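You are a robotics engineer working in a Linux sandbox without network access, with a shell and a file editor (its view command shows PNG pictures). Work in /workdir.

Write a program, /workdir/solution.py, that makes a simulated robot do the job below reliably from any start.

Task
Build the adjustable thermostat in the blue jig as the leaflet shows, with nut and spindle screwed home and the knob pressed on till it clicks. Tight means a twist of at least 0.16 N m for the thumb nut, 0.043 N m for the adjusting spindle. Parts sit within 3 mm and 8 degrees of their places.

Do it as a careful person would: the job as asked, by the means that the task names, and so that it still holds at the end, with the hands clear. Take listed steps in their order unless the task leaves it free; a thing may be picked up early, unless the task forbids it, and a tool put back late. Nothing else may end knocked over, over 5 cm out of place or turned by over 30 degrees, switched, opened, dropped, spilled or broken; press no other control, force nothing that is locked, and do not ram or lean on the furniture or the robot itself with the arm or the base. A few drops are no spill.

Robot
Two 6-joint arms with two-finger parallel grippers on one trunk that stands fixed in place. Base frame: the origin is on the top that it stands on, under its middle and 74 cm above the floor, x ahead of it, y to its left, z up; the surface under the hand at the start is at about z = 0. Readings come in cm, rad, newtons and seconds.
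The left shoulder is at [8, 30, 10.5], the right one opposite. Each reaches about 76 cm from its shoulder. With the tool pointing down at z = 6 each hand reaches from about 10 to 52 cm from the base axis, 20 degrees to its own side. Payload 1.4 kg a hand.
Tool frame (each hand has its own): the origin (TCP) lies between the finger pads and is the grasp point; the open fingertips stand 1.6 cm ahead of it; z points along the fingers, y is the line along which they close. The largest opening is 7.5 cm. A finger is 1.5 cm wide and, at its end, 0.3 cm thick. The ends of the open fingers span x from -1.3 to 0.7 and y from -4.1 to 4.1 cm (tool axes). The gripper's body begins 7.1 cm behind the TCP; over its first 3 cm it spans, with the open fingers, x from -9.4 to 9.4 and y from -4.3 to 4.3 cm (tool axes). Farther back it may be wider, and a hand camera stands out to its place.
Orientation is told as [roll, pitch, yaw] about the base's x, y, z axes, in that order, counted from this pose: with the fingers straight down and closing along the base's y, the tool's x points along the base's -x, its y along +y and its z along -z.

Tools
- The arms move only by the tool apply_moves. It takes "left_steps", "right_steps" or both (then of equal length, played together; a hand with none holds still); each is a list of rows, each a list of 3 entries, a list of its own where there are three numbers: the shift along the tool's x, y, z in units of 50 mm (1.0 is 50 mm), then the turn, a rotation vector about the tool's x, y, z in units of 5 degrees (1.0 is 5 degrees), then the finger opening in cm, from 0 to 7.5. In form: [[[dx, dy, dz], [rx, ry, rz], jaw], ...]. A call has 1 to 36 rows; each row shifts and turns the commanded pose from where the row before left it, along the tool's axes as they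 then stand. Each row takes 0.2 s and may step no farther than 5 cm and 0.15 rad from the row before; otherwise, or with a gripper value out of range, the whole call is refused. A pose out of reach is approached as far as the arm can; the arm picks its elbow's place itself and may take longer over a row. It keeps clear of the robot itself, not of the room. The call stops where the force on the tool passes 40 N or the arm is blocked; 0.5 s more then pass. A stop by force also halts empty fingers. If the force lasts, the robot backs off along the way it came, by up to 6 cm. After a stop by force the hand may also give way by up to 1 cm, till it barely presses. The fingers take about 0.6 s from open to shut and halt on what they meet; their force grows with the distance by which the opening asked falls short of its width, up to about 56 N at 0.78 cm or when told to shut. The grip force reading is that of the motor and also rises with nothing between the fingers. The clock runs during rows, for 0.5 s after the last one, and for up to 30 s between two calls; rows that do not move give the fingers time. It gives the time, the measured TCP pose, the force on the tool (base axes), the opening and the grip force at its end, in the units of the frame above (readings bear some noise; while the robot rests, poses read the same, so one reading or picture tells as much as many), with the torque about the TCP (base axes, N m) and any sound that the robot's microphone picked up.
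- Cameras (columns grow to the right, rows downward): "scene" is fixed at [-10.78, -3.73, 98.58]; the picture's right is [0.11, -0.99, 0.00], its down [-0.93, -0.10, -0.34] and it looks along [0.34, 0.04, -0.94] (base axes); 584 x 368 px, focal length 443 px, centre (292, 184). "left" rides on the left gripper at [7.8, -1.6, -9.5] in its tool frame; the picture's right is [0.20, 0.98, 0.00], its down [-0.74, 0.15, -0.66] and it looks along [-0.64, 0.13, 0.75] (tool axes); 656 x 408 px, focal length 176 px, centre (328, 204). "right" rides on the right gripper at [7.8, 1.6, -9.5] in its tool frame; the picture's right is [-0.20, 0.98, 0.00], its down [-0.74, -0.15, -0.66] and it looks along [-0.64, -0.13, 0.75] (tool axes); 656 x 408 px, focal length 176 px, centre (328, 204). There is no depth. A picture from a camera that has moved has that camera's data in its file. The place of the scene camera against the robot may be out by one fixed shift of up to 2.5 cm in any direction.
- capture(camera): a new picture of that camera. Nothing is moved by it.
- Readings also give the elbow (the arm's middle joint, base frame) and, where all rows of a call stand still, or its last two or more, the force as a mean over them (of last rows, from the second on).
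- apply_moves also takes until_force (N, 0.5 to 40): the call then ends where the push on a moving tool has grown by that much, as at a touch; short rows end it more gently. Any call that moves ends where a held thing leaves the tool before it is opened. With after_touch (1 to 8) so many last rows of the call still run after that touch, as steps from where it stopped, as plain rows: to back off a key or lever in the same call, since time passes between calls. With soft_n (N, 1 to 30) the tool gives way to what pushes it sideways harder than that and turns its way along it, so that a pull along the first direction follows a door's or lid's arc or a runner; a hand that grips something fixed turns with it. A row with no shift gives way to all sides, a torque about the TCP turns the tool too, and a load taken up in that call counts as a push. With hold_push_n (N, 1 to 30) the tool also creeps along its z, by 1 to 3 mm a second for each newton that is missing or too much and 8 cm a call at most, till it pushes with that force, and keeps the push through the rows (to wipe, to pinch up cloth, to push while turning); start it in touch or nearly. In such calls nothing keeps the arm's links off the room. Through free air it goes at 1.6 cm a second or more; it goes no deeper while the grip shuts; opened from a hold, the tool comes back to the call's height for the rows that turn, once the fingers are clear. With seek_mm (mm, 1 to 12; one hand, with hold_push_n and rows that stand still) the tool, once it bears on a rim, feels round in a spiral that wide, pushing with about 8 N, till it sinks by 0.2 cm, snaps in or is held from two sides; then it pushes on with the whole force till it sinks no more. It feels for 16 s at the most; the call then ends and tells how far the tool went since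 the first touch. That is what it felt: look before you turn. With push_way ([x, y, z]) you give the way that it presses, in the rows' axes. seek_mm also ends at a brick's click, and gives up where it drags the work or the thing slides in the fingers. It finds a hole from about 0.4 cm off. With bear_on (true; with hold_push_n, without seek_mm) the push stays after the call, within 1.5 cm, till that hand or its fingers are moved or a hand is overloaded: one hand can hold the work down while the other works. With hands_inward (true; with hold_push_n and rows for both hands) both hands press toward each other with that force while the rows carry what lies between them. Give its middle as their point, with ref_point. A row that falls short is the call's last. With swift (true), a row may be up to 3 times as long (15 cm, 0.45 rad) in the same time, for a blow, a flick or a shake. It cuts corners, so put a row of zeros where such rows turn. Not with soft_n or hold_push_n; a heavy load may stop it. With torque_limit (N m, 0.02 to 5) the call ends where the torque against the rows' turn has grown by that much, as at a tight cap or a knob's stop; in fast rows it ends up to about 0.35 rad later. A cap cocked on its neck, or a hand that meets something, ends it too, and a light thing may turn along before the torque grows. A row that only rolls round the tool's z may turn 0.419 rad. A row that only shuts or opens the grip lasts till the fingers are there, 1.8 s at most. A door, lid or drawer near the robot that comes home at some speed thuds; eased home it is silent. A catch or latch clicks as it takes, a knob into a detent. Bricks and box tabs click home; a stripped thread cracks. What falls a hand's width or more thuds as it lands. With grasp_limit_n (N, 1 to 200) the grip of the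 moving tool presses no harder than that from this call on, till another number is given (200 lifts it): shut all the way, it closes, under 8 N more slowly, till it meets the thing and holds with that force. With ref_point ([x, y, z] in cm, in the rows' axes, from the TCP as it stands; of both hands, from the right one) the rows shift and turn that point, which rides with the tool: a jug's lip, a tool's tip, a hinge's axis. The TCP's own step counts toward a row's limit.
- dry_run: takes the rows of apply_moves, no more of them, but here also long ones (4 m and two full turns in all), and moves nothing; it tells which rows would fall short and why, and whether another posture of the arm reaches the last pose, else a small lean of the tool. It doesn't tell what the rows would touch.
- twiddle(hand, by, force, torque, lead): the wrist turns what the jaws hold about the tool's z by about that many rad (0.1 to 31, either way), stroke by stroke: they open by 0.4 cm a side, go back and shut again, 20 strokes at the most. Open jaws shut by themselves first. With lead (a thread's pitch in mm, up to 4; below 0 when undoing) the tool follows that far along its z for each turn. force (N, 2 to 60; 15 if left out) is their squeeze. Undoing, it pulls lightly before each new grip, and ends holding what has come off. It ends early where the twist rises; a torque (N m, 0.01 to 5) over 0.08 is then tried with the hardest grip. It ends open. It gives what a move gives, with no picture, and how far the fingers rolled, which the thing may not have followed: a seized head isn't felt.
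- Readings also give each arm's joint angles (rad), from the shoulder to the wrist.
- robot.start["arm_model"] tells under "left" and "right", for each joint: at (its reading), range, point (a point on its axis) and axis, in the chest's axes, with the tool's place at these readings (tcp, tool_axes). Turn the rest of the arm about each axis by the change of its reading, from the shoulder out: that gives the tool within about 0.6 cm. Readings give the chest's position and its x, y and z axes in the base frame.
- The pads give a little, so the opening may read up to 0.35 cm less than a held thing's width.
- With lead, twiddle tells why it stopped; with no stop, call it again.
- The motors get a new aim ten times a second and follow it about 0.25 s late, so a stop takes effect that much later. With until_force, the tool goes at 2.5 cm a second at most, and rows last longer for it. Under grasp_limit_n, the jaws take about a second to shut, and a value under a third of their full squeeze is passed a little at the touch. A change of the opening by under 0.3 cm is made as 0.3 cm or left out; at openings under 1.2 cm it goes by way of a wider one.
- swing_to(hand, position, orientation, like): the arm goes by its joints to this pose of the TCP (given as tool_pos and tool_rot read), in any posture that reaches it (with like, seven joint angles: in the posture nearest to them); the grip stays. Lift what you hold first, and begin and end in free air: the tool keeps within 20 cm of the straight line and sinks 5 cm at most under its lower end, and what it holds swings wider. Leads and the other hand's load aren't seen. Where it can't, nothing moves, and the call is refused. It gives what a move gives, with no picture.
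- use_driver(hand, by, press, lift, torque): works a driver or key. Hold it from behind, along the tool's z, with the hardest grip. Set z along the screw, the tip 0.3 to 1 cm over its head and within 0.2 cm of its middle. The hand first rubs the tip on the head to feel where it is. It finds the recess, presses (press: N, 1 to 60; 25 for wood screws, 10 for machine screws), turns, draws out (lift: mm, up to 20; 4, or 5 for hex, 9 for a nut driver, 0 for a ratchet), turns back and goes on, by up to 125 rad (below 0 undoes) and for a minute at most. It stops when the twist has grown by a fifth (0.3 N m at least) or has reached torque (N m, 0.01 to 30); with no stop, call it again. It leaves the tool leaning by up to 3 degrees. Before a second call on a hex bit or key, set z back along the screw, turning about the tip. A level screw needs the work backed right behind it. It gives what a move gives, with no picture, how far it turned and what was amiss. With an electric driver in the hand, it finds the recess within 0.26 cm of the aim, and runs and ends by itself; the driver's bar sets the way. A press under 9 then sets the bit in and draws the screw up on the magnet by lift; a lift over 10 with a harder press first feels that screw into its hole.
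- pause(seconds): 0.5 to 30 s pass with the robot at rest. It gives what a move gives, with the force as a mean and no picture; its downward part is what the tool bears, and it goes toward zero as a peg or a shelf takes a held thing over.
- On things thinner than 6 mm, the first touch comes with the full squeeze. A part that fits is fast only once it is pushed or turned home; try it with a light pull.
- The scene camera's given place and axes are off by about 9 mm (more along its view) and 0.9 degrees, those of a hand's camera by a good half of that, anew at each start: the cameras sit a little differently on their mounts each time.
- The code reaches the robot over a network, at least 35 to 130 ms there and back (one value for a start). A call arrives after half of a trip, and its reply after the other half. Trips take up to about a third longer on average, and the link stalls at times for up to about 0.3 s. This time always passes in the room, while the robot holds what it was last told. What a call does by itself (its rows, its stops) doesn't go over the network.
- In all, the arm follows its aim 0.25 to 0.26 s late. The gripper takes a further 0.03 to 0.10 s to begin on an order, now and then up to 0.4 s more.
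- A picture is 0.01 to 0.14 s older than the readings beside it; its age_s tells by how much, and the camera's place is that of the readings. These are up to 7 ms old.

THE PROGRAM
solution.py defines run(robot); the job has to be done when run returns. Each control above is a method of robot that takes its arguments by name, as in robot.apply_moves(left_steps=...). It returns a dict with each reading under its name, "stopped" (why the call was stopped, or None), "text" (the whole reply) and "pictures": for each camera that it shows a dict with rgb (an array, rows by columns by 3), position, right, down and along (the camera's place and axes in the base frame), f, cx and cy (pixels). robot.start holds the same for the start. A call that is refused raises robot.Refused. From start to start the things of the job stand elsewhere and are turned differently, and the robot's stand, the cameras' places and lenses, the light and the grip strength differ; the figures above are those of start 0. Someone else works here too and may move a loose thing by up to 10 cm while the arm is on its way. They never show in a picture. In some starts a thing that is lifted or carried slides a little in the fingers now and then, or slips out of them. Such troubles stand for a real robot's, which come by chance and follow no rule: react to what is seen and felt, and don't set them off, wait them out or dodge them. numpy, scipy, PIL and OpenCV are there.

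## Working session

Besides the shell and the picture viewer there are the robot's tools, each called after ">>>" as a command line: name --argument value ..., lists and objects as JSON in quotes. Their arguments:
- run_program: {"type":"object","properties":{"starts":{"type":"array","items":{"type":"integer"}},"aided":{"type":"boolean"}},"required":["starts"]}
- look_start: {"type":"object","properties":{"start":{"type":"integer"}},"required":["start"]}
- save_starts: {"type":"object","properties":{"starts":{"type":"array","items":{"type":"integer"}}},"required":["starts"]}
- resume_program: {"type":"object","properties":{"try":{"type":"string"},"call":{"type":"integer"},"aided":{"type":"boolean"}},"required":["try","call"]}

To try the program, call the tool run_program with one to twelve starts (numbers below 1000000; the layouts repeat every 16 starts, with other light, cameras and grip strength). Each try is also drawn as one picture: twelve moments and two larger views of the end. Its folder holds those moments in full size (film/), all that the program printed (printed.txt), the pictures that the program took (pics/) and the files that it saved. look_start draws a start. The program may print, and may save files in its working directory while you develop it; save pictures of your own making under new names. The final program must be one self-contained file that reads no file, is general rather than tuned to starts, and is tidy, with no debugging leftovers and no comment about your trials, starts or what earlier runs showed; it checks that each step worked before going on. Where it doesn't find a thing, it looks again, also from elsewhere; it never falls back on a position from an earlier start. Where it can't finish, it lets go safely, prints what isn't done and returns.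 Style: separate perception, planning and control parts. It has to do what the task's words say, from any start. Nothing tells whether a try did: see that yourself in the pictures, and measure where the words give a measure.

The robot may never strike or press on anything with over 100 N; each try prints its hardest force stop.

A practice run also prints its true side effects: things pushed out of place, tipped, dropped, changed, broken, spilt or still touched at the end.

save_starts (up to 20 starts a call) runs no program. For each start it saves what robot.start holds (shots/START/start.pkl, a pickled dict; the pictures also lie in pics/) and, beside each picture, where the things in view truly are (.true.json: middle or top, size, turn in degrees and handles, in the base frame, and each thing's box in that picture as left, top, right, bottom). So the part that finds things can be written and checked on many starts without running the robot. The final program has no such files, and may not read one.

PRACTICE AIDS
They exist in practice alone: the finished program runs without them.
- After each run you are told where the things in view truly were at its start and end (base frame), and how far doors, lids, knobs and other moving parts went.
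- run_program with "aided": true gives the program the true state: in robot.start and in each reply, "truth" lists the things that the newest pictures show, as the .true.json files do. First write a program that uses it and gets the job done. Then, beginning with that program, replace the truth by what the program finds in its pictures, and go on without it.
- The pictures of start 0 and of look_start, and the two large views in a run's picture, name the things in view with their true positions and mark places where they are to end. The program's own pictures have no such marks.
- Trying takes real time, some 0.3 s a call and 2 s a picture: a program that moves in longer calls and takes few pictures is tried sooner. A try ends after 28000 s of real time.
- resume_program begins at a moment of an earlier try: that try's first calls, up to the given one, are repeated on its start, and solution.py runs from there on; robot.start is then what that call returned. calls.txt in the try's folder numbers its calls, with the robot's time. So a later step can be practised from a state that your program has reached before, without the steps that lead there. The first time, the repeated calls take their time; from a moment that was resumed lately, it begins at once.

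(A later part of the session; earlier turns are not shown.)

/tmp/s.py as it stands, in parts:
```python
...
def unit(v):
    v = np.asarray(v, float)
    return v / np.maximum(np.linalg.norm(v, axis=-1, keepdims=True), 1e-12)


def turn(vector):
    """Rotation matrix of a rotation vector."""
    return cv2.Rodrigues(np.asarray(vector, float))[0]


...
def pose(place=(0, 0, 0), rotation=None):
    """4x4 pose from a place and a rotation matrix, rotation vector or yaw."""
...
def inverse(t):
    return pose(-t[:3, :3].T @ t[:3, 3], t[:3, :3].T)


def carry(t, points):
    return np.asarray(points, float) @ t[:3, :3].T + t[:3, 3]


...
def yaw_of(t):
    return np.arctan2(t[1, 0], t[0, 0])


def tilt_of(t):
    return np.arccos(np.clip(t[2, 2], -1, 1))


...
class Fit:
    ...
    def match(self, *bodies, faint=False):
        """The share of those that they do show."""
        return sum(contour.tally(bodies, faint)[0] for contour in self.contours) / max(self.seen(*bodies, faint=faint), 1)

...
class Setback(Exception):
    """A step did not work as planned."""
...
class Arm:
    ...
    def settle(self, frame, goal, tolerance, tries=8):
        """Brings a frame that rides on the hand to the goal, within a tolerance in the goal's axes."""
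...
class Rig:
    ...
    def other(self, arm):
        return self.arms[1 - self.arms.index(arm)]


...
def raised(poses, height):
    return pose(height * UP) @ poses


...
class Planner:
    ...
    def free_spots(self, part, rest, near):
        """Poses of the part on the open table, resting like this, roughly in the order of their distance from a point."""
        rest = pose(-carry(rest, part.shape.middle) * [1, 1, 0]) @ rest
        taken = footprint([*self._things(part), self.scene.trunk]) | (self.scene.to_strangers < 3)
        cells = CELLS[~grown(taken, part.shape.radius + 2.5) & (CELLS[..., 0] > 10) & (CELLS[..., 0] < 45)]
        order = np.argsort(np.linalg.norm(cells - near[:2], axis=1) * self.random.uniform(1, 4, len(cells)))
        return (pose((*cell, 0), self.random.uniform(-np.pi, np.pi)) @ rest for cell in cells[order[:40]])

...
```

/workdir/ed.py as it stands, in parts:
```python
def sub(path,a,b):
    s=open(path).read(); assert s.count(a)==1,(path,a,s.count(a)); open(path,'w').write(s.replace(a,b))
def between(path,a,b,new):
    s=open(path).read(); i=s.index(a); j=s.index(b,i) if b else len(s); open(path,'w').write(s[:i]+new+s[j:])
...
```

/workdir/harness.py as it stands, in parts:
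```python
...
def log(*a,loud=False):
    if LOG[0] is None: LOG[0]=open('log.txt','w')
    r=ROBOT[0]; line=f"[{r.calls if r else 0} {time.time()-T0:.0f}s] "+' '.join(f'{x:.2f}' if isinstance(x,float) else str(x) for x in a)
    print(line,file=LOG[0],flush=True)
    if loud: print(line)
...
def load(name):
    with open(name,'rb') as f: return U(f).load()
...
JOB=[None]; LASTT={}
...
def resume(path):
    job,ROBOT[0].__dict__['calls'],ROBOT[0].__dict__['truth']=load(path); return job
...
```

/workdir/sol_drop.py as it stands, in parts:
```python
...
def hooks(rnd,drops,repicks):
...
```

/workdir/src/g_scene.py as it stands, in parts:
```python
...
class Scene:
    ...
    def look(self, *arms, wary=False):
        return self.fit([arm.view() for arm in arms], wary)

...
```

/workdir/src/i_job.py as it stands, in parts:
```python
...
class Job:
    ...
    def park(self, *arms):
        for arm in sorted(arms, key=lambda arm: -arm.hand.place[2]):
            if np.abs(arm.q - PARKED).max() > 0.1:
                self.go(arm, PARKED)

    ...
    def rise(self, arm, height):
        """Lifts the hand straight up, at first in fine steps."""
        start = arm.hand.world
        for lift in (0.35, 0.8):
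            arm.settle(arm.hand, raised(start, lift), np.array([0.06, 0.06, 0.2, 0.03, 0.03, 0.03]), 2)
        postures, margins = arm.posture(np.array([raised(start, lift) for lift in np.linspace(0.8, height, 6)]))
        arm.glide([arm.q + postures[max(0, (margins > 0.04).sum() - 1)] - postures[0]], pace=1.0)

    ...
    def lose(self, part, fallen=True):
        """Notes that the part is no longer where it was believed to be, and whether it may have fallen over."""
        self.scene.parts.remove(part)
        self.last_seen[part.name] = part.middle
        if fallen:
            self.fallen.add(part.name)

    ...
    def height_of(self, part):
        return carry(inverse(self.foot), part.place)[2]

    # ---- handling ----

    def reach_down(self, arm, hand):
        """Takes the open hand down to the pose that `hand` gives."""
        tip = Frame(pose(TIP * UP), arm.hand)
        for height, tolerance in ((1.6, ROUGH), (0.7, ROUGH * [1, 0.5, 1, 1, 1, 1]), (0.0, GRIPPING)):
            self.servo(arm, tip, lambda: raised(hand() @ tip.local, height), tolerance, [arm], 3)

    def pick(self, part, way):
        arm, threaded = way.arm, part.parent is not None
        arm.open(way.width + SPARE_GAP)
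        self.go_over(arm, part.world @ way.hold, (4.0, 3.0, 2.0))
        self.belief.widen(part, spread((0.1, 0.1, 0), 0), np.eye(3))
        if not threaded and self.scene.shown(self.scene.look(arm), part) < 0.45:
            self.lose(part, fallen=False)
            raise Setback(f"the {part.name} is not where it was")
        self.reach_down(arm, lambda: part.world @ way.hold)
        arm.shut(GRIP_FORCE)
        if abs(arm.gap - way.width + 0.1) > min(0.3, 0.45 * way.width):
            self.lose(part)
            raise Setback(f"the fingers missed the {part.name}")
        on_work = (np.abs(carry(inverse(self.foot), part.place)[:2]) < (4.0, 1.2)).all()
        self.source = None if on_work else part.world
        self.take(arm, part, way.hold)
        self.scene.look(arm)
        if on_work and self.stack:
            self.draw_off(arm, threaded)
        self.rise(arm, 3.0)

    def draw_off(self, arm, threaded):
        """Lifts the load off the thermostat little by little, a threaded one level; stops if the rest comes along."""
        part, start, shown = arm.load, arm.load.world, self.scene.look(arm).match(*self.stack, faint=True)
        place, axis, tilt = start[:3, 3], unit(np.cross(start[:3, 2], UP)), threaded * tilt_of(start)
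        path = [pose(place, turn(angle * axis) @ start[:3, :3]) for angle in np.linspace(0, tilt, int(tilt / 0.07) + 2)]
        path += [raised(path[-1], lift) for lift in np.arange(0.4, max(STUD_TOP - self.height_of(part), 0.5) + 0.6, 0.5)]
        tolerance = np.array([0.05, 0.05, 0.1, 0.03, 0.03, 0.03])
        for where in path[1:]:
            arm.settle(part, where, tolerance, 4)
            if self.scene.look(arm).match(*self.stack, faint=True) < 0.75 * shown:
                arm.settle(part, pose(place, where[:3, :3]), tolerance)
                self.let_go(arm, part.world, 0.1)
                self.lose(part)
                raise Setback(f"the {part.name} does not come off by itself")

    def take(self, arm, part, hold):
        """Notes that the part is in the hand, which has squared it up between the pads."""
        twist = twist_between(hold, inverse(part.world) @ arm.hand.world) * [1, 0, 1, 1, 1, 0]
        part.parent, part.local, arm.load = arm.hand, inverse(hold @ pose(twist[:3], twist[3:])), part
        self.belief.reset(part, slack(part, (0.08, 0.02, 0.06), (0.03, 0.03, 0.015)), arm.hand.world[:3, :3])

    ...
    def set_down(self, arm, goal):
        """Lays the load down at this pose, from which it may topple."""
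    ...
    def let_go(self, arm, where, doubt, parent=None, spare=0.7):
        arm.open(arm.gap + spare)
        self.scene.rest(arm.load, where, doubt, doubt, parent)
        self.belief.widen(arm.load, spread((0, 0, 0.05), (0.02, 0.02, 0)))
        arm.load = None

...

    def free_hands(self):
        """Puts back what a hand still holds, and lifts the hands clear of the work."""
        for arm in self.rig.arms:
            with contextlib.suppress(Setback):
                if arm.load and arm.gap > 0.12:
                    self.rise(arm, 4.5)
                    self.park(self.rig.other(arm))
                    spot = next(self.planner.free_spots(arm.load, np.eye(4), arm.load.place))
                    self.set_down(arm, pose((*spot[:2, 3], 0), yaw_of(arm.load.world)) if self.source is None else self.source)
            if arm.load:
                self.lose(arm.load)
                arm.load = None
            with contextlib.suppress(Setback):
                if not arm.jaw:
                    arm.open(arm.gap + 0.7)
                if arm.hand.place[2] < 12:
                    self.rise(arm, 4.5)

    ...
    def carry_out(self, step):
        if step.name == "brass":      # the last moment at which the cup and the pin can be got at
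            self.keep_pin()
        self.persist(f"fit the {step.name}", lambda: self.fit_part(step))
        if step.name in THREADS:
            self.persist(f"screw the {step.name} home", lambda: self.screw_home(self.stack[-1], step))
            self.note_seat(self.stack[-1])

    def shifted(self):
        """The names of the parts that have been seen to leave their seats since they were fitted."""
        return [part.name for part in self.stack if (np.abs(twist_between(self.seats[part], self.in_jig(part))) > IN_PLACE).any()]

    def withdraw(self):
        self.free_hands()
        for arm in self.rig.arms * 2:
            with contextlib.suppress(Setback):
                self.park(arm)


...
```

```bash
cd /workdir && cat src/f_arm.py
```

```text
from e_kinematics import *
# =============================================================================
# Control: moving the soft arms
# =============================================================================

# Friction holds each joint till its command lies some way off.  A command that goes past that
# dead zone for one row and comes back makes a fine step; a longer move is led by the drag.
DEAD_ZONE = np.array([11.0, 29.5, 21.4, 15.2, 18.0, 17.7]) * 1e-3
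PULSE_GAIN = np.array([0.76, 0.89, 0.79, 0.59, 0.61, 0.6])
DRAG = np.array([8.5, 19.0, 13.0, 11.5, 13.0, 12.5]) * 1e-3
SAG = np.array([0.0, 2.5, 2.3, 0.0, 0.0, 0.0]) * 1e-3
SCATTER = np.array([2.5, 3.2, 2.8, 1.8, 1.8, 1.5]) * 1e-3
PLAY = np.array([1.5, 0.5, 0.5, 1.5, 1.8, 0.5]) * 1e-3
STIFFNESS = np.array([80.0, 80.0, 80.0, 10.0, 10.0, 10.0])      # N m for each rad
JOINT_SETS = np.array(list(itertools.product((0, 1), repeat=6)))[1:]

# What parts the true arm from the readings: joint offsets, flex per N m, the base's shift, tilt and backlash.
USUAL_FAULTS = np.r_[np.zeros(9), 0.01, 0.01, 0.01, np.zeros(6), 0.0022]
FAULT_SPREAD = np.r_[np.full(6, 0.028), 0, 0.002, 0.003, 0.006, 0.006, 0.006, np.full(3, 0.3), 0.018, 0.018, 0.005, 0.001]
BASE_YAW, SHOULDER, WRIST_ROLL = np.eye(6)[[0, 1, 5]]
HAND_BALLS = np.array([(0, 0, 0, 2.6), (-1.2, 0, -2.5, 2.7), (-3, 0, -5, 3.4), (-4.4, 2, -8, 4.0), (-4.4, -2, -8, 4.0),
                       (-4.4, 0, -12.5, 4.3), (-4.4, 0, -16.6, 4.3), (8.4, 0, -10.4, 2.8), (3, 0, -13, 1.8)])
BALL_RADII = np.r_[HAND_BALLS[:, 3], 5.2, np.full(6, 4.0), np.full(5, 4.8), 7.0, 7.0]
OWN_BASE = slice(-7, None)
MAX_GAP = 7.5


class Setback(Exception):
    """A step did not work as planned."""


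class Balk(Setback):
    """The robot would not go the way that it was told."""


@functools.cache
def hand_points(gap):
    """Points on the edges of a hand with its fingers so far apart (tool frame)."""
    fingers = [np.vstack([shape.edges[::4, :3], shape.pieces[0].corners]) + [0, side * gap / 2, 0]
               for shape, side in zip(FINGERS, (1, -1))]
    return np.vstack(fingers + [SHAPES[name].edges[:, :3] for name in ("palm", "stalk")])


class Arm:
    """One arm: where its hand truly is, and how to bring it elsewhere."""

    def __init__(self, rig, side):
        start, self.belief = rig.robot.start, rig.belief
        self.rig, self.side = rig, side
        self.kinematics = Kinematics(start["arm_model"][side], start["chest position"])
        self.command = self._reading(start)
        self.q, self.jaw, self.load = self.kinematics.solve(self.command), MAX_GAP, None
        self.lag = 0.0      # where the base stands in its backlash, from -1 to 1
        self.dead_zone = np.array([DEAD_ZONE, DEAD_ZONE])
        self.faults = self.belief.reset(Numbers(USUAL_FAULTS), np.diag(FAULT_SPREAD ** 2))
        self.hand = self.belief.reset(Frame(self.hand_pose(self.q)), spread(0.1, 0.005))
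        self.belief.mix(self.hand, 1.0, self.faults, self._fault_rates(self.q))
        mount = inverse(self.command) @ camera_pose(start["pictures"][side])
        self.camera = self.belief.reset(Frame(mount, self.hand), spread(0.4, 0.007))
        self.fingers = [Frame(np.eye(4), self.hand, shape, "finger") for shape in FINGERS]
        self.body = [Frame(np.eye(4), self.hand, SHAPES[name]) for name in ("palm", "stalk")]
        self.links = [Frame(np.eye(4), None, SHAPES["link"]) for _ in range(2)]
        self.foot = Frame(pose(self.kinematics.points[0] * [1, 1, 0]), None, SHAPES["foot"])
        self.absorb(start)

    # ---- the true arm ----

    def _reading(self, reply):
        turned = Rotation.from_euler("xyz", reply[self.side + "_tool_rot"]).as_matrix()
        return pose(reply[self.side + "_tool_pos"], turned @ TOOL_DOWN)

    def _weight_torques(self, q):
        """What the weight of the links beyond each joint puts on it, in N m."""
        points, axes = self.kinematics.joints(q)
        hand = carry_all(self.kinematics.tool_pose(q), np.array([[-3.5, 0, -10.0]]))
        centres = np.concatenate([(points[..., 1:3, :] + points[..., 2:4, :]) / 2, points[..., 4:5, :], hand], -2)
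        weights = np.array([0.12, 0.1, 0.05, 0.09]) * (np.arange(6)[:, None] < [2, 3, 4, 6])
        levers = weights @ centres - weights.sum(1)[:, None] * points
        return (np.cross(UP, levers) * axes).sum(-1)

    @property
    def backlash(self):
        return np.clip(self.faults.local[18], 0.001, 0.005)

    def _bend(self, q):
        faults = self.faults.local
        return faults[:6] + faults[6:12] * self._weight_torques(q) + faults[18] * self.lag * BASE_YAW

    def _base(self):
        foot = self.kinematics.points[0]
        return pose(foot + self.faults.local[12:15], self.faults.local[15:18]) @ pose(-foot)

    def _fault_rates(self, q):
        """The hand's twist for each unit of each fault."""
        tool = self.kinematics.tool_pose(q + self._bend(q))
        joints = self.kinematics.jacobian(q + self._bend(q), tool[:3, 3])
        joints = np.kron(np.eye(2), tool[:3, :3].T) @ joints
        base = twist_rates(pose(-self.kinematics.points[0]) @ tool)
        return np.c_[joints, joints * self._weight_torques(q), base, joints[:, 0] * self.lag]

    def hand_pose(self, q):
        """Where the hand truly is at these joint readings."""
        return self._base() @ self.kinematics.tool_pose(q + self._bend(q))

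    def posture(self, hand_poses):
        """Joint readings that put the hand there, and their margin."""
        true = self.kinematics.solve(inverse(self._base()) @ hand_poses)
        q = true - self._bend(true)
        return q, np.minimum(self.kinematics.margin(true), self.kinematics.margin(q))

    def balls(self, q):
        """Centres of balls of BALL_RADII that cover the whole arm."""
        points = self.kinematics.joints(q)[0]
        shares = np.linspace(0, 1, 6)[:, None]
        links = [points[..., j:j + 1, :] * (1 - shares) + points[..., j - 1:j, :] * shares for j in (3, 2)]
        return np.concatenate([carry_all(self.hand_pose(q), HAND_BALLS[:, :3]), points[..., 4:5, :], links[0],
                               links[1][..., 1:, :], points[..., :1, :] - np.outer([0, 4], UP)], -2)

    @property
    def solids(self):
        return [*self.fingers, *self.body, *self.links, self.foot]

    @property
    def overreach(self):
        """How far the fingertips reach below the foot of the load."""
        back = inverse(self.load.world)
        return -min(carry(back @ finger.world, finger.shape.pieces[0].corners)[:, 2].min() for finger in self.fingers)

    def solids_at(self, hand):
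        """The hand's solids and its load, were the hand at this pose."""
        riders = [*self.fingers, *self.body] + [self.load] * bool(self.load)
        return [Frame(hand @ rider.local, None, rider.shape) for rider in riders]

    def absorb(self, reply):
        """Follows a reading; the hand's own error fades as the posture changes."""
        q = self.kinematics.solve(self._reading(reply))
        step = np.abs(q - self.q)
        keep = np.exp(-np.linalg.norm(step) / 0.25)
        residue, before = twist_between(self.hand_pose(self.q), self.hand.local), self._fault_rates(self.q)
        self.lag = np.clip(self.lag - (q - self.q)[0] / self.backlash, -1, 1)
        self.q, self.hand.local, rates = q, self.hand_pose(q), self._fault_rates(q)
        self.hand.nudge(keep * residue)
        self.belief.mix(self.hand, keep, self.faults, rates - keep * before)
        play = rates[:, :6] * np.minimum(0.7 * step, 1.3 * PLAY)
        self.belief.widen(self.hand, (1 - keep ** 2) * spread(0.1, 0.005) + play @ play.T + spread(0.004, 0.0004))
        self.gap = max(reply[self.side + "_finger_gap"], 0.0)
        for finger, side in zip(self.fingers, (1, -1)):
            finger.local = pose((0, side * self.gap / 2, 0))
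        points = self.kinematics.joints(q)[0]
        for link, start, end in zip(self.links, points[1:3], points[2:4]):
            link.local = pose(start, unit(np.cross(UP, end - start)) * np.arccos(unit(end - start)[2]))

    def view(self):
        return View(self.rig.call("capture", camera=self.side)["pictures"][self.side], self.camera)

    # ---- moves ----

    def _rows(self, postures):
        poses = [self.command, *self.kinematics.tool_pose(np.array(postures))]
        twists = [twist_between(a, b) for a, b in zip(poses, poses[1:])]
        return [[(t[:3] / 5).tolist(), (np.degrees(t[3:]) / 5).tolist(), float(self.jaw)] for t in twists]

    def _send(self, postures, **options):
        """Commands these joint angles, one row each."""
        for first in range(0, len(postures), 36):
            batch = postures[first:first + 36]
            reply = self.rig.move("apply_moves", **{self.side + "_steps": self._rows(batch)}, **options)
            self.command = self.kinematics.tool_pose(batch[-1])
            if reply["stopped"]:
                self.relax()
                raise Setback(f"the {self.side} arm was stopped: {reply['stopped']}")
            if "short" in reply["text"]:
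                self.relax()
                raise Balk(f"the {self.side} arm fell short")
        return reply

    def relax(self):
        """Sets the command to where the arm is, so that it presses on nothing."""
        here = self.kinematics.tool_pose(self.q - SAG)
        self.rig.move("swing_to", hand=self.side, position=here[:3, 3].tolist(),
                      orientation=Rotation.from_matrix(here[:3, :3] @ TOOL_DOWN).as_euler("xyz").tolist(),
                      like=np.insert(self.q, 2, 0.0).tolist())
        self.command, self.dead_zone = here, np.array([DEAD_ZONE, DEAD_ZONE])

    def objection(self, postures):
        """What the robot itself has against going through these postures, if anything."""
        text = self.rig.call("dry_run", **{self.side + "_steps": self._rows(postures)})["text"]
        return text if "short" in text else ""

    def may_take(self, posture):
        """Whether the robot lets the arm take this posture, whatever it has against the way there."""
        return " 12 (" not in self.objection(np.linspace(self.q, posture, 13)[1:])

    def glide(self, postures, pace=3.0):
        """Goes through the postures along straight lines in joint space, at most `pace` cm a row."""
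        commands = []
        for start, end in zip([self.q, *postures], postures):
            line = self.kinematics.tool_pose(np.linspace(start, end, 9))
            length = np.linalg.norm(np.diff(line[:, :3, 3], axis=0), axis=1).max() * 8
            swing = np.linalg.norm(turn_of(np.swapaxes(line[:-1, :3, :3], 1, 2) @ line[1:, :3, :3]), axis=1).max() * 8
            count = int(1.25 * max(length / pace, swing / 0.1)) + 1
            shares = np.arange(1, count + 1) / count
            shares = shares - np.sin(2 * np.pi * shares) / (8 * np.pi)
            lead = DRAG * np.clip((end - start) / 0.002, -1, 1) - SAG
            commands += [start + share * (end - start) + lead for share in (*shares, 1.0)]
        self._send([*commands, commands[-1], postures[-1] - SAG])
        if len(commands) > 12:
            self.relax()

    def led(self, postures):
        """Commands that take the arm through closely spaced postures, one row each."""
        return postures + DRAG * np.clip(np.gradient(postures, axis=0) / 0.002, -1, 1) - SAG

    def yielding(self, postures, point, force):
        """How far the joints give way in each posture under a downward push on the point."""
        return np.array([self.kinematics.jacobian(q, point)[2] * -force / 100 / STIFFNESS for q in postures])

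    def trace(self, commands):
        """Follows the commands without a halt; gives the twist about the vertical at their end."""
        return self._send([*commands], swift=True)[self.side + "_wrist_torque"][2]

    def push(self, point, force, posture):
        """Bears down on a point with this force, which the joints yield about this posture."""
        now, goal = self.kinematics.solve(self.command), posture + self.yielding([posture], point, force)[0] - SAG
        self._send([*np.linspace(now, goal, 5)[1:], goal, goal])

    def _pulse(self, step):
        start, ways = self.q, ((step > 0).astype(int), np.arange(6))
        self._send([start + np.sign(step) * self.dead_zone[ways] + step / PULSE_GAIN - SAG, start + step - SAG])
        lacking = np.clip(np.sign(step) * (start + step - self.q), -0.004, 0.004) / PULSE_GAIN
        self.dead_zone[ways] = np.clip(self.dead_zone[ways] + 0.3 * lacking, 0.6 * DEAD_ZONE, 1.45 * DEAD_ZONE)

    def _best_step(self, frame, axes, miss, tolerance):
        """The joint step, by as few joints as will do, that is likeliest to end within the tolerance."""
        rates = np.kron(np.eye(2), axes.T) @ self.kinematics.jacobian(self.q, frame.place) / tolerance[:, None]
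        used, lacking = rates * JOINT_SETS[:, None, :], miss / tolerance
        normal = np.swapaxes(used, 1, 2) @ used + np.diag(1e-4 * (rates ** 2).sum(0) + 1e-6)
        steps = np.linalg.solve(normal, (lacking @ used)[..., None])[..., 0]
        left = np.abs(steps @ rates.T - lacking)
        scatter = np.sqrt(JOINT_SETS * (SCATTER ** 2 + (0.08 * steps) ** 2) @ rates.T ** 2 + 0.02)
        chance = np.log(ndtr((1 - left) / scatter) - ndtr((-1 - left) / scatter) + 1e-30).sum(1)
        return steps[(chance - 0.25 * (left ** 2).sum(1)).argmax()]

    def settle(self, frame, goal, tolerance, tries=8):
        """Brings a frame that rides on the hand to the goal, within a tolerance in the goal's axes."""
        for _ in range(tries):
            miss = miss_of(frame, goal)
            if (np.abs(miss) < tolerance).all():
                return True
            step = self._best_step(frame, goal[:3, :3], miss, tolerance)
            step[0] += (step[0] != 0) * self.backlash * (np.sign(step[0]) + self.lag)
            if np.abs(step).max() < 0.025:
                self._pulse(step)
            else:
                self.glide([self.q + step], pace=0.6)
        return bool((np.abs(miss_of(frame, goal)) < tolerance).all())

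    def open(self, gap):
        self.jaw = min(gap, MAX_GAP)
        self._send([self.q - SAG])

    def shut(self, force):
        self.jaw = 0.0
        self._send([self.q - SAG] * 3, grasp_limit_n=force)


def miss_of(frame, goal):
    """The shift and turn, in the goal's axes, that the frame lacks."""
    return -twist_between(goal, frame.world)


class Rig:
    """The robot with both its arms, which follow every reading."""

    def __init__(self, robot, belief):
        self.robot, self.belief, self.sounds = robot, belief, []
        self.arms = [Arm(self, side) for side in ("left", "right")]

    def call(self, control, **arguments):
        try:
            reply = getattr(self.robot, control)(**arguments)
        except self.robot.Refused as refusal:
            raise Balk(f"the robot refused a move: {refusal}") from None
        if reply.get("heard"):
            self.sounds.append(str(reply["heard"]))
        return reply

    def move(self, control, **arguments):
        reply = self.call(control, **arguments)
        for arm in self.arms:
            arm.absorb(reply)
        return reply

    def other(self, arm):
        return self.arms[1 - self.arms.index(arm)]
```

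```bash
cd /workdir && sed -n 576,830p runs/051_start75/log.txt | cut -c1-200 | awk 'NR<30 || NR>200 || /SAY|SEAT|PICK|STEP|SERVO/' | head -130
```

```text
[2208 1288s] TEXT apply_moves None ['right hand out of reach, approached as far as the arm can: row 2 (row 2: joint 4 at its end (1 is at the shoulder); short by 0.1 cm and 0.052 rad)', "right joints 
[2209 1289s] SAY Trying again to fit the spacer: the right arm fell short.
[2209 1289s] RECOVER the right arm fell short T[27.5, -2.0, 4.5] 34/8 z[4.1, 5.0]
[2209 1289s] CHECKPOINT r2209 call 2209
[2211 1296s]   settle True 2 [1.4 0.3 -3.2|-0 -0 -0] -> [0.5 -0.4 -1.7|3 4 -7]
[2213 1299s]   settle False 2 [2.3 0.0 -5.8|3 4 -7] -> [0.8 0.1 -2.1|7 12 10]
[2215 1301s] objection 24 right hand would fall short: row 9, 11, 12, 14, 16, 18, 20, 22, 24 (row 9: joint 4 at its end (1 is at the shoulder); short by 0.6 cm and 0.035 rad; no clear posture reaches 
[2216 1301s] objection 24 right hand would fall short: row 21, 22, 23, 24 (row 21: joint 4 at its end (1 is at the shoulder); short by 2.2 cm and 0.122 rad; no clear posture reaches the last pose from
[2217 1301s] objection 24 right hand would fall short: row 20, 21, 22, 23, 24 (row 20: joint 4 at its end (1 is at the shoulder); short by 3.9 cm and 0.175 rad; no clear posture reaches the last pose 
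[2217 1305s] route right 0 4.2s [34.9 -6.4  3.3]
[2218 1307s] WAYOUT right True [28.26 -2.34  6.3 ]
[2220 1314s] objection 24 right hand would fall short: row 19, 20, 21, 22, 23, 24 (row 19: joint 4 at its end (1 is at the shoulder); short by 1.0 cm and 0.052 rad; no clear posture reaches the last p
[2221 1314s] objection 24 right hand would fall short: row 11, 13, 15, 17, 19, 21, 23 (row 11: joint 4 at its end (1 is at the shoulder); short by 0.8 cm and 0.035 rad; no clear posture reaches the la
[2222 1314s] objection 24 right hand would fall short: row 20, 21, 22, 23, 24 (row 20: joint 4 at its end (1 is at the shoulder); short by 2.0 cm and 0.105 rad; no clear posture reaches the last pose 
[2223 1314s] objection 24 right hand would fall short: row 17, 19, 21, 22, 23, 24 (row 17: joint 4 at its end (1 is at the shoulder); short by 2.6 cm and 0.122 rad; no clear posture reaches the last p
[2224 1315s] objection 24 right hand would fall short: row 12, 13, 15, 17, 19, 21, 23, 24 (row 12: joint 4 at its end (1 is at the shoulder); short by 0.8 cm and 0.035 rad; no clear posture reaches th
[2225 1315s] objection 24 right hand would fall short: row 18, 19, 20, 21, 22, 23, 24 (row 18: joint 4 at its end (1 is at the shoulder); short by 0.7 cm and 0.052 rad; no clear posture reaches the la
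[2226 1315s] objection 24 right hand would fall short: row 20, 21, 22, 23, 24 (row 20: joint 4 at its end (1 is at the shoulder); short by 0.7 cm and 0.052 rad; no clear posture reaches the last pose 
[2227 1315s] objection 24 right hand would fall short: row 19, 20, 21, 22, 23, 24 (row 19: joint 4 at its end (1 is at the shoulder); short by 1.6 cm and 0.087 rad; no clear posture reaches the last p
[2228 1315s] objection 24 right hand would fall short: row 12, 14, 16, 18, 20, 22, 24 (row 12: joint 4 at its end (1 is at the shoulder); short by 0.8 cm and 0.035 rad; no clear posture reaches the la
[2229 1315s] objection 24 right hand would fall short: row 21, 22, 23, 24 (row 21: joint 4 at its end (1 is at the shoulder); short by 2.6 cm and 0.14 rad; no clear posture reaches the last pose from 
[2230 1316s] objection 24 right hand would fall short: row 20, 21, 22, 23, 24 (row 20: joint 4 at its end (1 is at the shoulder); short by 2.4 cm and 0.122 rad; no clear posture reaches the last pose 
[2231 1316s] objection 24 right hand would fall short: row 21, 22, 23, 24 (row 21: joint 4 at its end (1 is at the shoulder); short by 3.4 cm and 0.175 rad; no clear posture reaches the last pose from
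[2232 1316s] objection 24 right hand would fall short: row 21, 22, 23, 24 (row 21: joint 4 at its end (1 is at the shoulder); short by 0.6 cm and 0.052 rad; no clear posture reaches the last pose from
[2233 1316s] objection 24 right hand would fall short: row 21, 22, 23, 24 (row 21: joint 4 at its end (1 is at the shoulder); short by 3.3 cm and 0.175 rad; no clear posture reaches the last pose from
[2234 1316s] objection 24 right hand would fall short: row 21, 22, 23, 24 (row 21: joint 4 at its end (1 is at the shoulder); short by 2.5 cm and 0.122 rad; no clear posture reaches the last pose from
[2235 1317s] objection 24 right hand would fall short: row 20, 21, 22, 23, 24 (row 20: joint 4 at its end (1 is at the shoulder); short by 0.6 cm and 0.052 rad; no clear posture reaches the last pose 
[2236 1317s] objection 24 right hand would fall short: row 21, 22, 23, 24 (row 21: joint 4 at its end (1 is at the shoulder); short by 0.8 cm and 0.052 rad; no clear posture reaches the last pose from
[2237 1317s] objection 24 right hand would fall short: row 21, 22, 23, 24 (row 21: joint 4 at its end (1 is at the shoulder); short by 2.5 cm and 0.122 rad; no clear posture reaches the last pose from
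[2419 1376s] route left 3 0.5s [24.8 27.2  3.6]
[2419 1376s] viewpoint left 1.0s [32.24 18.43  1.  ] [-9.5   5.63 15.63]
[2423 1382s]   look182 rack=0.97/453 l[-1.5 0.4 0.1|5 2 -2]
[2424 1382s] route left 1 0.2s [42.9 29.6 28.7]
[2428 1385s] route right 1 0.1s [40.  -4.3  6.3]
[2428 1385s] viewpoint right 0.5s [27.81 -0.86  1.  ] [ 7.03  2.22 16.55]
[2431 1389s]   look183 jig=0.95/398 board=0.97/91 r[-1.0 -0.8 -0.3|3 1 -2]
[2432 1392s] route right 1 2.8s [ 42.9 -30.6  27. ]
[2436 1396s] route left 1 0.1s [29.9 -9.4 12.5]
[2436 1396s] viewpoint left 0.5s [27.54 -0.89  1.  ] [-3.4   1.53 18.49]
[2439 1400s]   look184 jig=0.98/339 board=0.96/178 l[-0.8 -0.5 -0.2|0 -2 2]
[2439 1402s] IDENT spacer 5 1.8s ['1.35', '0.36', '0.36'] 1 [32.53 10.01  0.  ] 0/0 T[32.4, 11.4, 0.9] 179/164 z[0.2, 1.6]
[2441 1403s] route left 2 0.1s [39.7  5.4  4.1]
[2441 1403s] viewpoint left 1.4s [32.54 10.08  1.  ] [-3.97 -6.5  10.66]
[2444 1406s]   look185 rack=0.93/253 l[-1.3 0.1 -0.7|-3 -0 -1]
[2444 1410s] IDENT spacer 6 3.2s ['1.38', '0.43', '0.35'] 1 [32.53  9.98  0.  ] 0/0 T[32.4, 11.4, 0.9] 179/164 z[0.2, 1.6]
[2446 1411s] route left 2 0.2s [36.   0.8  5.9]
[2446 1411s] viewpoint left 1.6s [32.54 10.    1.  ] [-6.94 -2.74 10.71]
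[2448 1414s]   look186 jig=0.93/192 board=0.94/220 rack=0.72/139 l[-1.4 0.8 -0.5|-1 -2 -1]
[2448 1418s] IDENT spacer 7 3.2s ['1.39', '0.35', '0.31'] 1 [32.54  9.98 -0.  ] -0/0 T[32.4, 11.4, 0.9] 179/164 z[0.2, 1.6]
[2449 1419s] route left 1 1.2s [42.9 29.6 28.8]
[2568 1441s] transfer spacer [32.54  9.98 -0.  ] 19.8s 117 0 direct 1.07 left contact [0.   0.09 0.1 ] toolz [ 0.    0.17 -0.98] toolx [0.   0.98 0.17] [-0.71 -0.69  0.17]
[2570 1441s] route left 1 0.1s [32.5  9.8  5.7]
[2573 1446s]   look187 space=0.79/109 jig=0.93/29 l[-2.1 -0.4 -0.6|0 0 2] part [0.1 -0.0 -0.0|0 0 -0] sig [0.2 0.2 0.1|4 4 0]
[2575 1448s]   settle True 2 [-1.8 1.2 24.6|2 1 -3] -> [0.1 -1.2 1.2|4 15 2]
[2576 1449s]   look188 space=0.84/120 jig=1.00/25 l[0.0 0.2 0.0|2 -0 -3] part [-0.0 0.0 -0.0|0 0 -0] sig [0.2 0.1 0.1|4 4 0]
[2577 1450s]   settle True 1 [-1.5 -1.4 10.0|2 15 5] -> [0.5 -0.6 -0.3|-16 5 4]
[2578 1451s]   look189 space=0.87/127 jig=1.00/20 l[-0.2 -0.1 -0.2|-1 2 2] part [-0.0 0.0 -0.0|0 0 -0] sig [0.2 0.1 0.1|4 4 0]
[2586 1455s]   settle False 8 [-0.6 -0.5 6.9|-15 4 2] -> [-0.7 0.4 0.8|-11 4 7]
[2587 1456s]   look190 space=0.84/129 jig=1.00/13 l[-0.2 -0.0 -0.2|0 0 -0] part [0.0 0.0 -0.0|0 0 -0] sig [0.2 0.1 0.1|4 4 0]
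[2595 1460s]   settle False 8 [-0.5 0.4 1.1|-11 4 8] -> [-0.6 -0.3 1.1|-9 6 13]
[2596 1461s]   look191 space=0.91/129 jig=0.93/15 l[-0.7 -0.2 -0.0|-1 -1 -0] part [-0.0 0.0 0.0|0 0 -0] sig [0.2 0.1 0.1|4 4 0]
[2604 1465s]   settle False 8 [0.1 -0.2 1.1|-8 6 13] -> [0.1 -0.2 1.2|-9 5 -5]
[2605 1466s]   look192 space=0.92/130 jig=1.00/13 l[0.1 0.3 -0.0|1 1 -1] part [0.0 0.0 -0.0|0 0 -0] sig [0.2 0.1 0.1|4 4 0]
[2606 1467s] shut 1.98 16.70
[2607 1468s]   look193 space=0.79/102 jig=0.95/21 HELD[-1 3 0|180/1 y0] l[0.0 -0.1 0.1|-0 0 1] part [-0.0 -0.2 -0.1|16 4 0] sig [0.1 0.3 0.5|20 23 15]
[2607 1468s] MOVED bracket [ 27.5  -4.    4.  -90.    0. ] -> [ 27.3  -4.2   4.2 -96.    6. ]
[2607 1468s] MOVED bimetal [ 27.5  -3.8   2.8 -91.    0. ] -> [ 27.3  -3.9   3.  -97.    6. ]
[2607 1468s] MOVED pin [27.5 -6.   3.2  0.   0. ] -> [23.6 -3.7  0.2  0.  90. ]
[2607 1468s] MOVED tube [ 27.5  -2.    3.6 179.    2. ] -> [ 27.6  -2.1   3.8 174.    6. ]
[2607 1468s] MOVED copper [ 27.6  -2.1   3.3 -91.    0. ] -> [ 27.6  -2.4   3.5 -93.    6. ]
[2608 1469s]   settle True 1 [0.6 -0.0 -3.4|-0 -0 -0] -> [-0.4 0.4 -0.8|2 2 -0]
[2610 1471s]   settle True 2 [0.4 0.3 -5.3|2 2 -0] -> [-0.0 0.2 -1.0|11 10 13]
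[2611 1472s] PICKED spacer left 1.98 T[32.4, 10.3, 3.1] -156/179 z[2.8, 3.4]
[2612 1473s] route left 2 0.2s [27.6 -2.1 10.4]
[2616 1480s] route right 1 0.1s [ 23.2 -15.4   5.3]
[2616 1480s] viewpoint right 0.5s [27.48 -2.15  4.98] [-11.58 -11.57  11.75]
[2620 1486s]   look194 space=0.92/233 jig=0.92/657 HELD[1 2 -0|179/1 y0] l[-1.8 0.9 -0.3|-3 -2 -1] r[-0.5 -0.9 0.1|1 3 -0] part [-0.0 -0.0 0.0|-18 1 0] sig [0.1 0.2 0.3|7 10 15]
[2622 1488s]   settle True 2 [-2.8 2.6 -17.3|21 6 0] -> [0.1 0.5 -0.3|7 -3 15]
[2624 1490s]   look195 space=0.94/230 jig=0.92/662 HELD[1 2 -0|180/1 y0] l[0.2 0.4 -0.0|-2 0 2] r[-0.0 -0.0 -0.0|0 0 0] part [-0.0 -0.0 -0.0|-1 3 0] sig [0.1 0.1 0.2|5 8 15]
[2626 1492s]   look196 space=0.93/230 jig=0.92/662 HELD[1 2 -0|180/1 y0] l[-0.0 0.0 -0.0|-0 0 -0] r[0.0 -0.0 -0.0|0 0 0] part [-0.0 0.0 -0.0|-0 2 0] sig [0.1 0.2 0.2|7 9 16]
[2628 1494s]   settle True 2 [-0.2 0.4 -5.3|8 -7 17] -> [0.3 -0.1 -0.9|9 -2 28]
[2630 1496s]   look197 space=0.94/228 jig=0.92/666 HELD[0 3 0|180/1 y0] l[-0.6 0.1 -0.1|0 -1 -2] r[-0.0 -0.0 -0.0|0 0 -0] part [-0.0 0.0 0.0|0 2 0] sig [0.1 0.1 0.2|6 8 16]
[2632 1499s]   settle True 2 [0.2 0.5 -10.0|9 -3 25] -> [0.5 0.1 -0.7|6 -3 83]
[2634 1501s]   look198 space=0.87/216 jig=0.92/671 HELD[0 3 0|180/0 y0] l[-0.2 0.2 0.0|-2 -1 1] r[-0.0 -0.0 -0.0|-0 0 0] part [-0.0 -0.0 -0.0|-1 -0 -0] sig [0.1 0.1 0.2|5 7 16]
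```

```bash
cd /workdir && cat sol_res.py sol_drop.py ed.py && grep -n CHECKPOINT runs/051_start75/log.txt | head -30 && ls runs/051_start75 | head -40 && grep -n "def \|CHECKPOINT" harness.py
```

```text
import sys; sys.path.insert(0,'/workdir')
from harness import *
def run(robot):
    robot=start(robot); job=resume(CK); JOB[0]=job; job.__dict__.setdefault("twists",collections.defaultdict(list))
    try:
        for step in STEPS[len(job.stack):LAST]: job.carry_out(step)
    except Exception: log(traceback.format_exc()[-600:],loud=True)
    log('END',len(job.stack),loud=True)
import sys; sys.path.insert(0,'/workdir')
from harness import *
def hooks(rnd,drops,repicks):
    st={}
    def ibe(s,r,dt,views,name,seat,*a):
        seat=np.reshape(seat,(-1,4,4))[0]
        log('EDGES',name,f'{st["m"]:.2f}',r and V(twist_between(seat,r.world)*MM),[(t['centre'],t['yaw'],t['tilt']) for t in ROBOT[0].now if NAMES.get(t['name'])==name and np.hypot(*(t['centre']-seat[:3,3])[:2])<8])
        for v in views: v.__dict__.pop('tints',None); v.__dict__.pop('ridges',None)
        save(f'dbg/{N[0]:04d}edges.pkl',(s,views,name,seat,r))
    wrap_method(Scene,'find_hanging',ibe); wrap_method(Scene,'find_lying',ibe); i_job.SEARCHES=SEARCHES[:2]
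    wrap_method(Scene,'measure',lambda s,fit,dt,part,*a:st.update(m=fit.match(part,faint=True)))
    wrap_method(Job,'draw_off',lambda s,*a:st.pop('off'),lambda s,*a:st.update(off=s))
    wrap_method(Job,'free_hands',None,lambda s:st.pop('off',0))
    wrap_method(Scene,'look',lambda s,fit,dt,*a,**k:'off' in st and log('DRAWOFF',f"{fit.match(*st['off'].stack,faint=True):.2f}/{fit.seen(*st['off'].stack,faint=True)}",near_truth(st['off'].stack[0]),near_truth(FOCUS[0])))
    lo,ia=Job.lower,Job.is_askew
    def lower(s,arm,step,goal,watchers):
        k=STEPS.index(step)
        if k in drops:
            drops.remove(k); h=rnd.choice([s.mouth(step)[2]+.16,step.clear+.3,step.clear+.8]); d=np.r_[rnd.normal(0,.04,2),0]
            arm.settle(arm.load,pose(d)@goal(h),np.array([.04,.04,.1,.04,.04,.03]))
            arm.open(arm.gap+.4); s.lose(arm.load); arm.load=None; log('DROPPED',step.name,h,d)
            raise Mishap('test')
        return lo(s,arm,step,goal,watchers)
    def is_askew(s,part,step):
        return ia(s,part,step) or STEPS.index(step) in repicks
    def done(s,*a):
        if len(s.stack) in repicks: repicks.remove(len(s.stack))
    wrap_method(Planner,'move_for',None,lambda s,part,*a:part.parent and st.update(n=st.get('n',0)+1))
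    wrap_method(Job,'pick',None,lambda s,part,way:part.parent and done(s))
    wrap_method(Planner,'move_for',lambda s,r,dt,part,*a:part.parent and not r[0] and done(JOB[0]))
    Job.lower,Job.is_askew=lower,is_askew
    i_job.print=lambda *a:log('SAY',*a)
def run(robot):
    robot=start(robot); job=Job(robot); rnd=np.random.default_rng(int(abs(robot.start['left_tool_pos'][0]*robot.start['right_tool_pos'][2])*100))
    drops=[k for k in range(4,15) if rnd.random()<(.5 if k<9 else .85)]; repicks=[]; log('PLAN',drops,repicks,loud=True)
    hooks(rnd,drops,repicks)
    try:
        job.set_up(); job.take_stock()
        for step in STEPS: job.carry_out(step)
        log('SHIFTED',job.shifted(),loud=True)
    except Exception: log(traceback.format_exc()[-200:],loud=True)
    log('END',len(job.stack),loud=True)
    job.withdraw()
def sub(path,a,b):
    s=open(path).read(); assert s.count(a)==1,(path,a,s.count(a)); open(path,'w').write(s.replace(a,b))
def between(path,a,b,new):
    s=open(path).read(); i=s.index(a); j=s.index(b,i) if b else len(s); open(path,'w').write(s[:i]+new+s[j:])
A,B,C,D,E_,F,G,H,I=('src/'+n+'.py' for n in 'a_geometry b_models c_fit d_find e_kinematics f_arm g_scene h_plan i_job'.split())
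104:[178 205s] CHECKPOINT 0 call 178
137:[325 275s] CHECKPOINT 1 call 325
180:[651 369s] CHECKPOINT 2 call 651
228:[800 469s] CHECKPOINT 3 call 800
267:[937 551s] CHECKPOINT 4 call 937
306:[1090 623s] CHECKPOINT r1090 call 1090
361:[1274 722s] CHECKPOINT r1274 call 1274
424:[1512 873s] CHECKPOINT 5 call 1512
474:[1896 1012s] CHECKPOINT 6 call 1896
510:[2026 1090s] CHECKPOINT r2026 call 2026
579:[2209 1289s] CHECKPOINT r2209 call 2209
856:[2685 1575s] CHECKPOINT 7 call 2685
911:[2766 1696s] CHECKPOINT r2766 call 2766
948:[2816 1775s] CHECKPOINT r2816 call 2816
989:[2874 1869s] CHECKPOINT r2874 call 2874
1026:[2928 1952s] CHECKPOINT r2928 call 2928
1057:[2974 2021s] CHECKPOINT r2974 call 2974
1085:[3012 2092s] CHECKPOINT r3012 call 3012
1247:[3309 2470s] CHECKPOINT 7 call 3309
allowed.txt
calls.txt
ck_0.pkl
ck_1.pkl
ck_2.pkl
ck_3.pkl
ck_4.pkl
ck_5.pkl
ck_6.pkl
ck_7.pkl
ck_r1090.pkl
ck_r1274.pkl
ck_r2026.pkl
ck_r2209.pkl
ck_r2766.pkl
ck_r2816.pkl
ck_r2874.pkl
ck_r2928.pkl
ck_r2974.pkl
ck_r3012.pkl
dbg
fallen_2439_spacer.pkl
fallen_2444_spacer.pkl
fallen_2448_spacer.pkl
fallen_2754_pin.pkl
fallen_2758_pin.pkl
fallen_2763_pin.pkl
fallen_2805_pin.pkl
fallen_2809_pin.pkl
fallen_2813_pin.pkl
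fallen_2862_pin.pkl
fallen_2867_pin.pkl
fallen_2871_pin.pkl
fallen_2916_pin.pkl
fallen_2920_pin.pkl
fallen_2925_pin.pkl
fallen_2961_pin.pkl
fallen_2966_pin.pkl
fallen_2971_pin.pkl
fallen_3000_pin.pkl
9:    def __init__(s,robot,calls=0): s.__dict__.update(robot=robot,calls=calls,start=robot.start,Refused=robot.Refused,truth={},last=robot.start); s.note(robot.start)
10:    def note(s,r):
16:    def __getattr__(s,name):
18:        def g(**k):
27:def log(*a,loud=False):
34:    def persistent_id(s,o):
38:    def persistent_load(s,k): return ROBOT[0] if k=='robot' else SH[k]
39:def save(name,o):
41:def load(name):
43:def overlay(c,focus=None,s=3,half=(75,60),dots=True):
56:def safely(hook,*a,**k):
59:def wrap_method(cls,name,after=None,before=None):
61:    def g(self,*a,**k):
67:def sig(b,f): return np.sqrt(np.diag(b.of(f)))*[10,10,10,1e3,1e3,1e3]
69:def V(t): return '['+' '.join(f'{x:.1f}' for x in t[:3])+'|'+' '.join(f'{x:.0f}' for x in t[3:])+']'
70:def after_fit(s,fit,dt,views,*a,**k):
80:def watch_stack(job):
87:def before_fit(s,views,*a,**k):
94:def instrument():
102:    def tr(s,r,dt,part,*a,**k):
107:    def pl(s,r,dt,step,**k):
113:    def rl(s,r,dt,part,views,fit,*a):
116:    def me(s,fit,dt,part,where,views):
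120:    def ex(s,r,dt,part,*a):
130:    def idn(s,r,dt,stills,name,*a):
135:    def gp2(*a): st['g']=gp(*a); return st['g']
137:    def fs(s,r,dt,views,*a):
140:    def ns(s,r,dt,stills):
150:    def co(s,r,dt,step):
154:    def fh(s):
159:    def al(arm,hand):
165:def keep_stills(path,s,stills,name,area,part):
170:def truth_miss(part,scene):
175:def near_truth(part,all=False):
180:def truth_pose(t):
184:def start(robot,**cfg):
186:def checkpoint(job,name):
187:    save(f'ck_{name}.pkl',(job,ROBOT[0].calls,ROBOT[0].truth)); log('CHECKPOINT',name,'call',ROBOT[0].calls)
188:def resume(path):
190:def add_truth_parts(job,truth):
197:def tell(r,side):
200:def truths(job,*names):
```

```bash
cd /workdir && cat > e_tmp.py <<'EOF'
from ed import *
sub(I,'''        return carry(inverse(self.foot), part.place)[2]

''','''        return carry(inverse(self.foot), part.place)[2]

    def is_over_work(self, part):
        return (np.abs(carry(inverse(self.foot), part.place)[:2]) < (4.0, 1.2)).all()

    def is_entangled(self, part):
        """Whether the part would take the fitted ones along if it were moved sideways."""
        tops = [self.height_of(fitted) + fitted.shape.box[1, 2] for fitted in self.stack]
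        return self.is_over_work(part) and any(self.height_of(part) < top for top in tops)

''')
sub(I,'''        on_work = (np.abs(carry(inverse(self.foot), part.place)[:2]) < (4.0, 1.2)).all()
        self.source = None if on_work else part.world
''','''        self.source = None if self.is_over_work(part) else part.world
''')
sub(I,'''        if on_work and self.stack:
''','''        if self.is_entangled(part):
''')
between(I,'''        """Lifts the load off the thermostat little by little''','''    def take(self''','''        """Lifts the load off the thermostat little by little, a threaded one level; lets go if that does not work."""
        part, start, shown = arm.load, arm.load.world, self.scene.look(arm).match(*self.stack, faint=True)
        place, axis, tilt = start[:3, 3], unit(np.cross(start[:3, 2], UP)), threaded * tilt_of(start)
        path = [pose(place, turn(angle * axis) @ start[:3, :3]) for angle in np.linspace(0, tilt, int(tilt / 0.07) + 2)]
        path += [raised(path[-1], lift) for lift in np.arange(0.4, max(STUD_TOP - self.height_of(part), 0.5) + 0.6, 0.5)]
        tolerance = np.array([0.05, 0.05, 0.1, 0.03, 0.03, 0.03])
        try:
            for where in path[1:]:
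                arm.settle(part, where, tolerance, 4)
                if self.scene.look(arm).match(*self.stack, faint=True) < 0.75 * shown:
                    arm.settle(part, pose(place, where[:3, :3]), tolerance)
                    raise Setback(f"the {part.name} does not come off by itself")
        except Setback:
            self.let_go(arm, part.world, 0.1)
            self.lose(part)
            raise

''')
sub(I,'''        """Puts back what a hand still holds, and lifts the hands clear of the work."""
        for arm in self.rig.arms:
            with contextlib.suppress(Setback):
                if arm.load and arm.gap > 0.12:
                    self.rise(arm, 4.5)
                    self.park(self.rig.other(arm))
                    spot = next(self.planner.free_spots(arm.load, np.eye(4), arm.load.place))
                    self.set_down(arm, pose((*spot[:2, 3], 0), yaw_of(arm.load.world)) if self.source is None else self.source)
''','''        """Puts back what a hand still holds, and lifts the hands clear of the work."""
        for arm in self.rig.arms:
            with contextlib.suppress(Setback):
                if arm.load and arm.gap > 0.12:
                    self.put_back(arm)
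''')
sub(I,'''    def free_hands(self):
''','''    def put_back(self, arm):
        """Lays the load down where it came from, or else on a free spot, if it can be lifted clear of the work."""
        self.rise(arm, 4.5)
        if not self.is_entangled(arm.load):
            self.park(self.rig.other(arm))
            spot = next(self.planner.free_spots(arm.load, np.eye(4), arm.load.place))
            self.set_down(arm, pose((*spot[:2, 3], 0), yaw_of(arm.load.world)) if self.source is None else self.source)

    def free_hands(self):
''')
EOF
python3 e_tmp.py && ./py -c "
from i_job import *
for n in ('bracket','bimetal','pin','tube','spacer','copper','brass','bridge','washer','nut','spindle','ring','knob'): print(n,SHAPES[n].box[:,2])
print(STUD_TOP)
" ; cat py; sed -n 145,160p harness.py; sed -n 184,190p harness.py
```

```text
#!/bin/bash
cd /workdir; OMP_NUM_THREADS=1 OPENBLAS_NUM_THREADS=1 PYTHONPATH=/workdir:$PYTHONPATH exec python3 "$@"
    wrap_method(Scene,'note_strangers',ns)
    wrap_method(Job,'fit_part',None,lambda s,step:JOB.__setitem__(0,s))
    wrap_method(Job,'wind',lambda s,r,dt,arm,th,c,stride:log('WIND',r,stride,f'h {s.height_of(s.stack[-1]):.2f}',st.pop('tw'),near_truth(s.stack[-1])),lambda *a:st.update(tw=[]))
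    wrap_method(Arm,'trace',lambda s,r,dt,c:st.get('tw',[]).append(r))
    wrap_method(Arm,'push',lambda s,r,dt,p,f,q:log('PUSH',f,ROBOT[0].last[s.side+'_ft_force'],s.load.place,near_truth(s.load)))
    def co(s,r,dt,step):
        log('DONE',step.name,near_truth(s.stack[-1]),near_truth(s.stack[0])); checkpoint(s,len(s.stack))
    wrap_method(Job,'carry_out',co)
    wrap_method(Job,'take_stock',lambda s,r,dt:checkpoint(s,0))
    def fh(s):
        if sys.exc_info()[1] and sys.exc_info()[1] is not st.get('exc'):
            st['exc']=sys.exc_info()[1]; log('RECOVER',sys.exc_info()[1],near_truth(FOCUS[0]) if FOCUS[0] else ''); checkpoint(s,f'r{ROBOT[0].calls}')
    wrap_method(Job,'free_hands',None,fh)
    wrap_method(Job,'check_load',None,lambda *a:CFG.update(once='load'))
    def al(arm,hand):
        r=al0(arm,hand); q=arm.posture(hand)[0]
def start(robot,**cfg):
    CFG.update(cfg); instrument(); ROBOT[0]=Proxy(robot); return ROBOT[0]
def checkpoint(job,name):
    save(f'ck_{name}.pkl',(job,ROBOT[0].calls,ROBOT[0].truth)); log('CHECKPOINT',name,'call',ROBOT[0].calls)
def resume(path):
    job,ROBOT[0].__dict__['calls'],ROBOT[0].__dict__['truth']=load(path); return job
def add_truth_parts(job,truth):Traceback (most recent call last):
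  File "<string>", line 2, in <module>
    from i_job import *
ModuleNotFoundError: No module named 'i_job'
```

```bash
cd /workdir && PYTHONPATH=src ./py -c "
from i_job import *
for n in ('bracket','bimetal','pin','tube','spacer','copper','brass','bridge','washer','nut','spindle','ring','knob'): print(n,SHAPES[n].box[:,2], SHAPES[n].box[:,0])
print(STUD_TOP, STUD_X)
"; head -8 harness.py
```

```text
"""Development only: logging, overlays, checkpoints."""
import sys,os,pickle,time,json,glob,traceback
sys.path[:0]=['/workdir/src','/workdir']
import i_job
from i_job import *
np.set_printoptions(precision=2,suppress=True,linewidth=200)
T0=time.time()
class Proxy:Traceback (most recent call last):
  File "<string>", line 2, in <module>
    from i_job import *
  File "/workdir/src/i_job.py", line 1, in <module>
    from h_plan import *
  File "/workdir/src/h_plan.py", line 1, in <module>
    from g_scene import *
  File "/workdir/src/g_scene.py", line 1, in <module>
    from f_arm import *
  File "/workdir/src/f_arm.py", line 1, in <module>
    from e_kinematics import *
  File "/workdir/src/e_kinematics.py", line 1, in <module>
    from c_fit import *
  File "/workdir/src/c_fit.py", line 1, in <module>
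    from b_models import *
  File "/workdir/src/b_models.py", line 1, in <module>
    from a_geometry import *
  File "/workdir/src/a_geometry.py", line 13, in <module>
    import cv2
ModuleNotFoundError: No module named 'cv2'
```

```bash
cd /workdir && ./py -c "
from harness import *
for n in ('bracket','bimetal','pin','tube','spacer','copper','brass','bridge','washer','nut','spindle','ring','knob'): print(n,SHAPES[n].box[:,2], SHAPES[n].box[:,0])
print(STUD_TOP, STUD_X)
"
```

```text
bracket [0.   4.17] [-3.7  3.7]
bimetal [0.  0.7] [-0.9  4.6]
pin [0.   1.27] [-0.2  0.2]
tube [0.   2.08] [-0.42  0.42]
spacer [0.   0.62] [-1.1  1.1]
copper [0.   0.39] [-3.   3.5]
brass [-0.27  0.12] [-3.   4.4]
bridge [0.  0.7] [-1.  6.]
washer [0.   0.17] [-0.7  0.7]
nut [0.   1.19] [-1.19  1.19]
spindle [0.   4.68] [-0.9  0.9]
ring [0.   0.42] [-1.21  1.21]
knob [0.  1.7] [-1.28  1.28]
4.2 -2.1
```

```bash
cd /workdir && cat > solution.py <<'EOF'
import sys; sys.path.insert(0,'/workdir')
from sol_drop import *
def run(robot):
    robot=start(robot); job=resume('/workdir/runs/051_start75/ck_r2026.pkl'); JOB[0]=job
    hooks(np.random.default_rng(0),[],[])
    try:
        job.free_hands()
        for step in STEPS[len(job.stack):8]: job.carry_out(step)
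        log('SHIFTED',job.shifted(),loud=True)
    except Exception: log(traceback.format_exc()[-600:],loud=True)
    log('END',len(job.stack),loud=True)
    job.withdraw()
EOF
```

```text
(no output)
```

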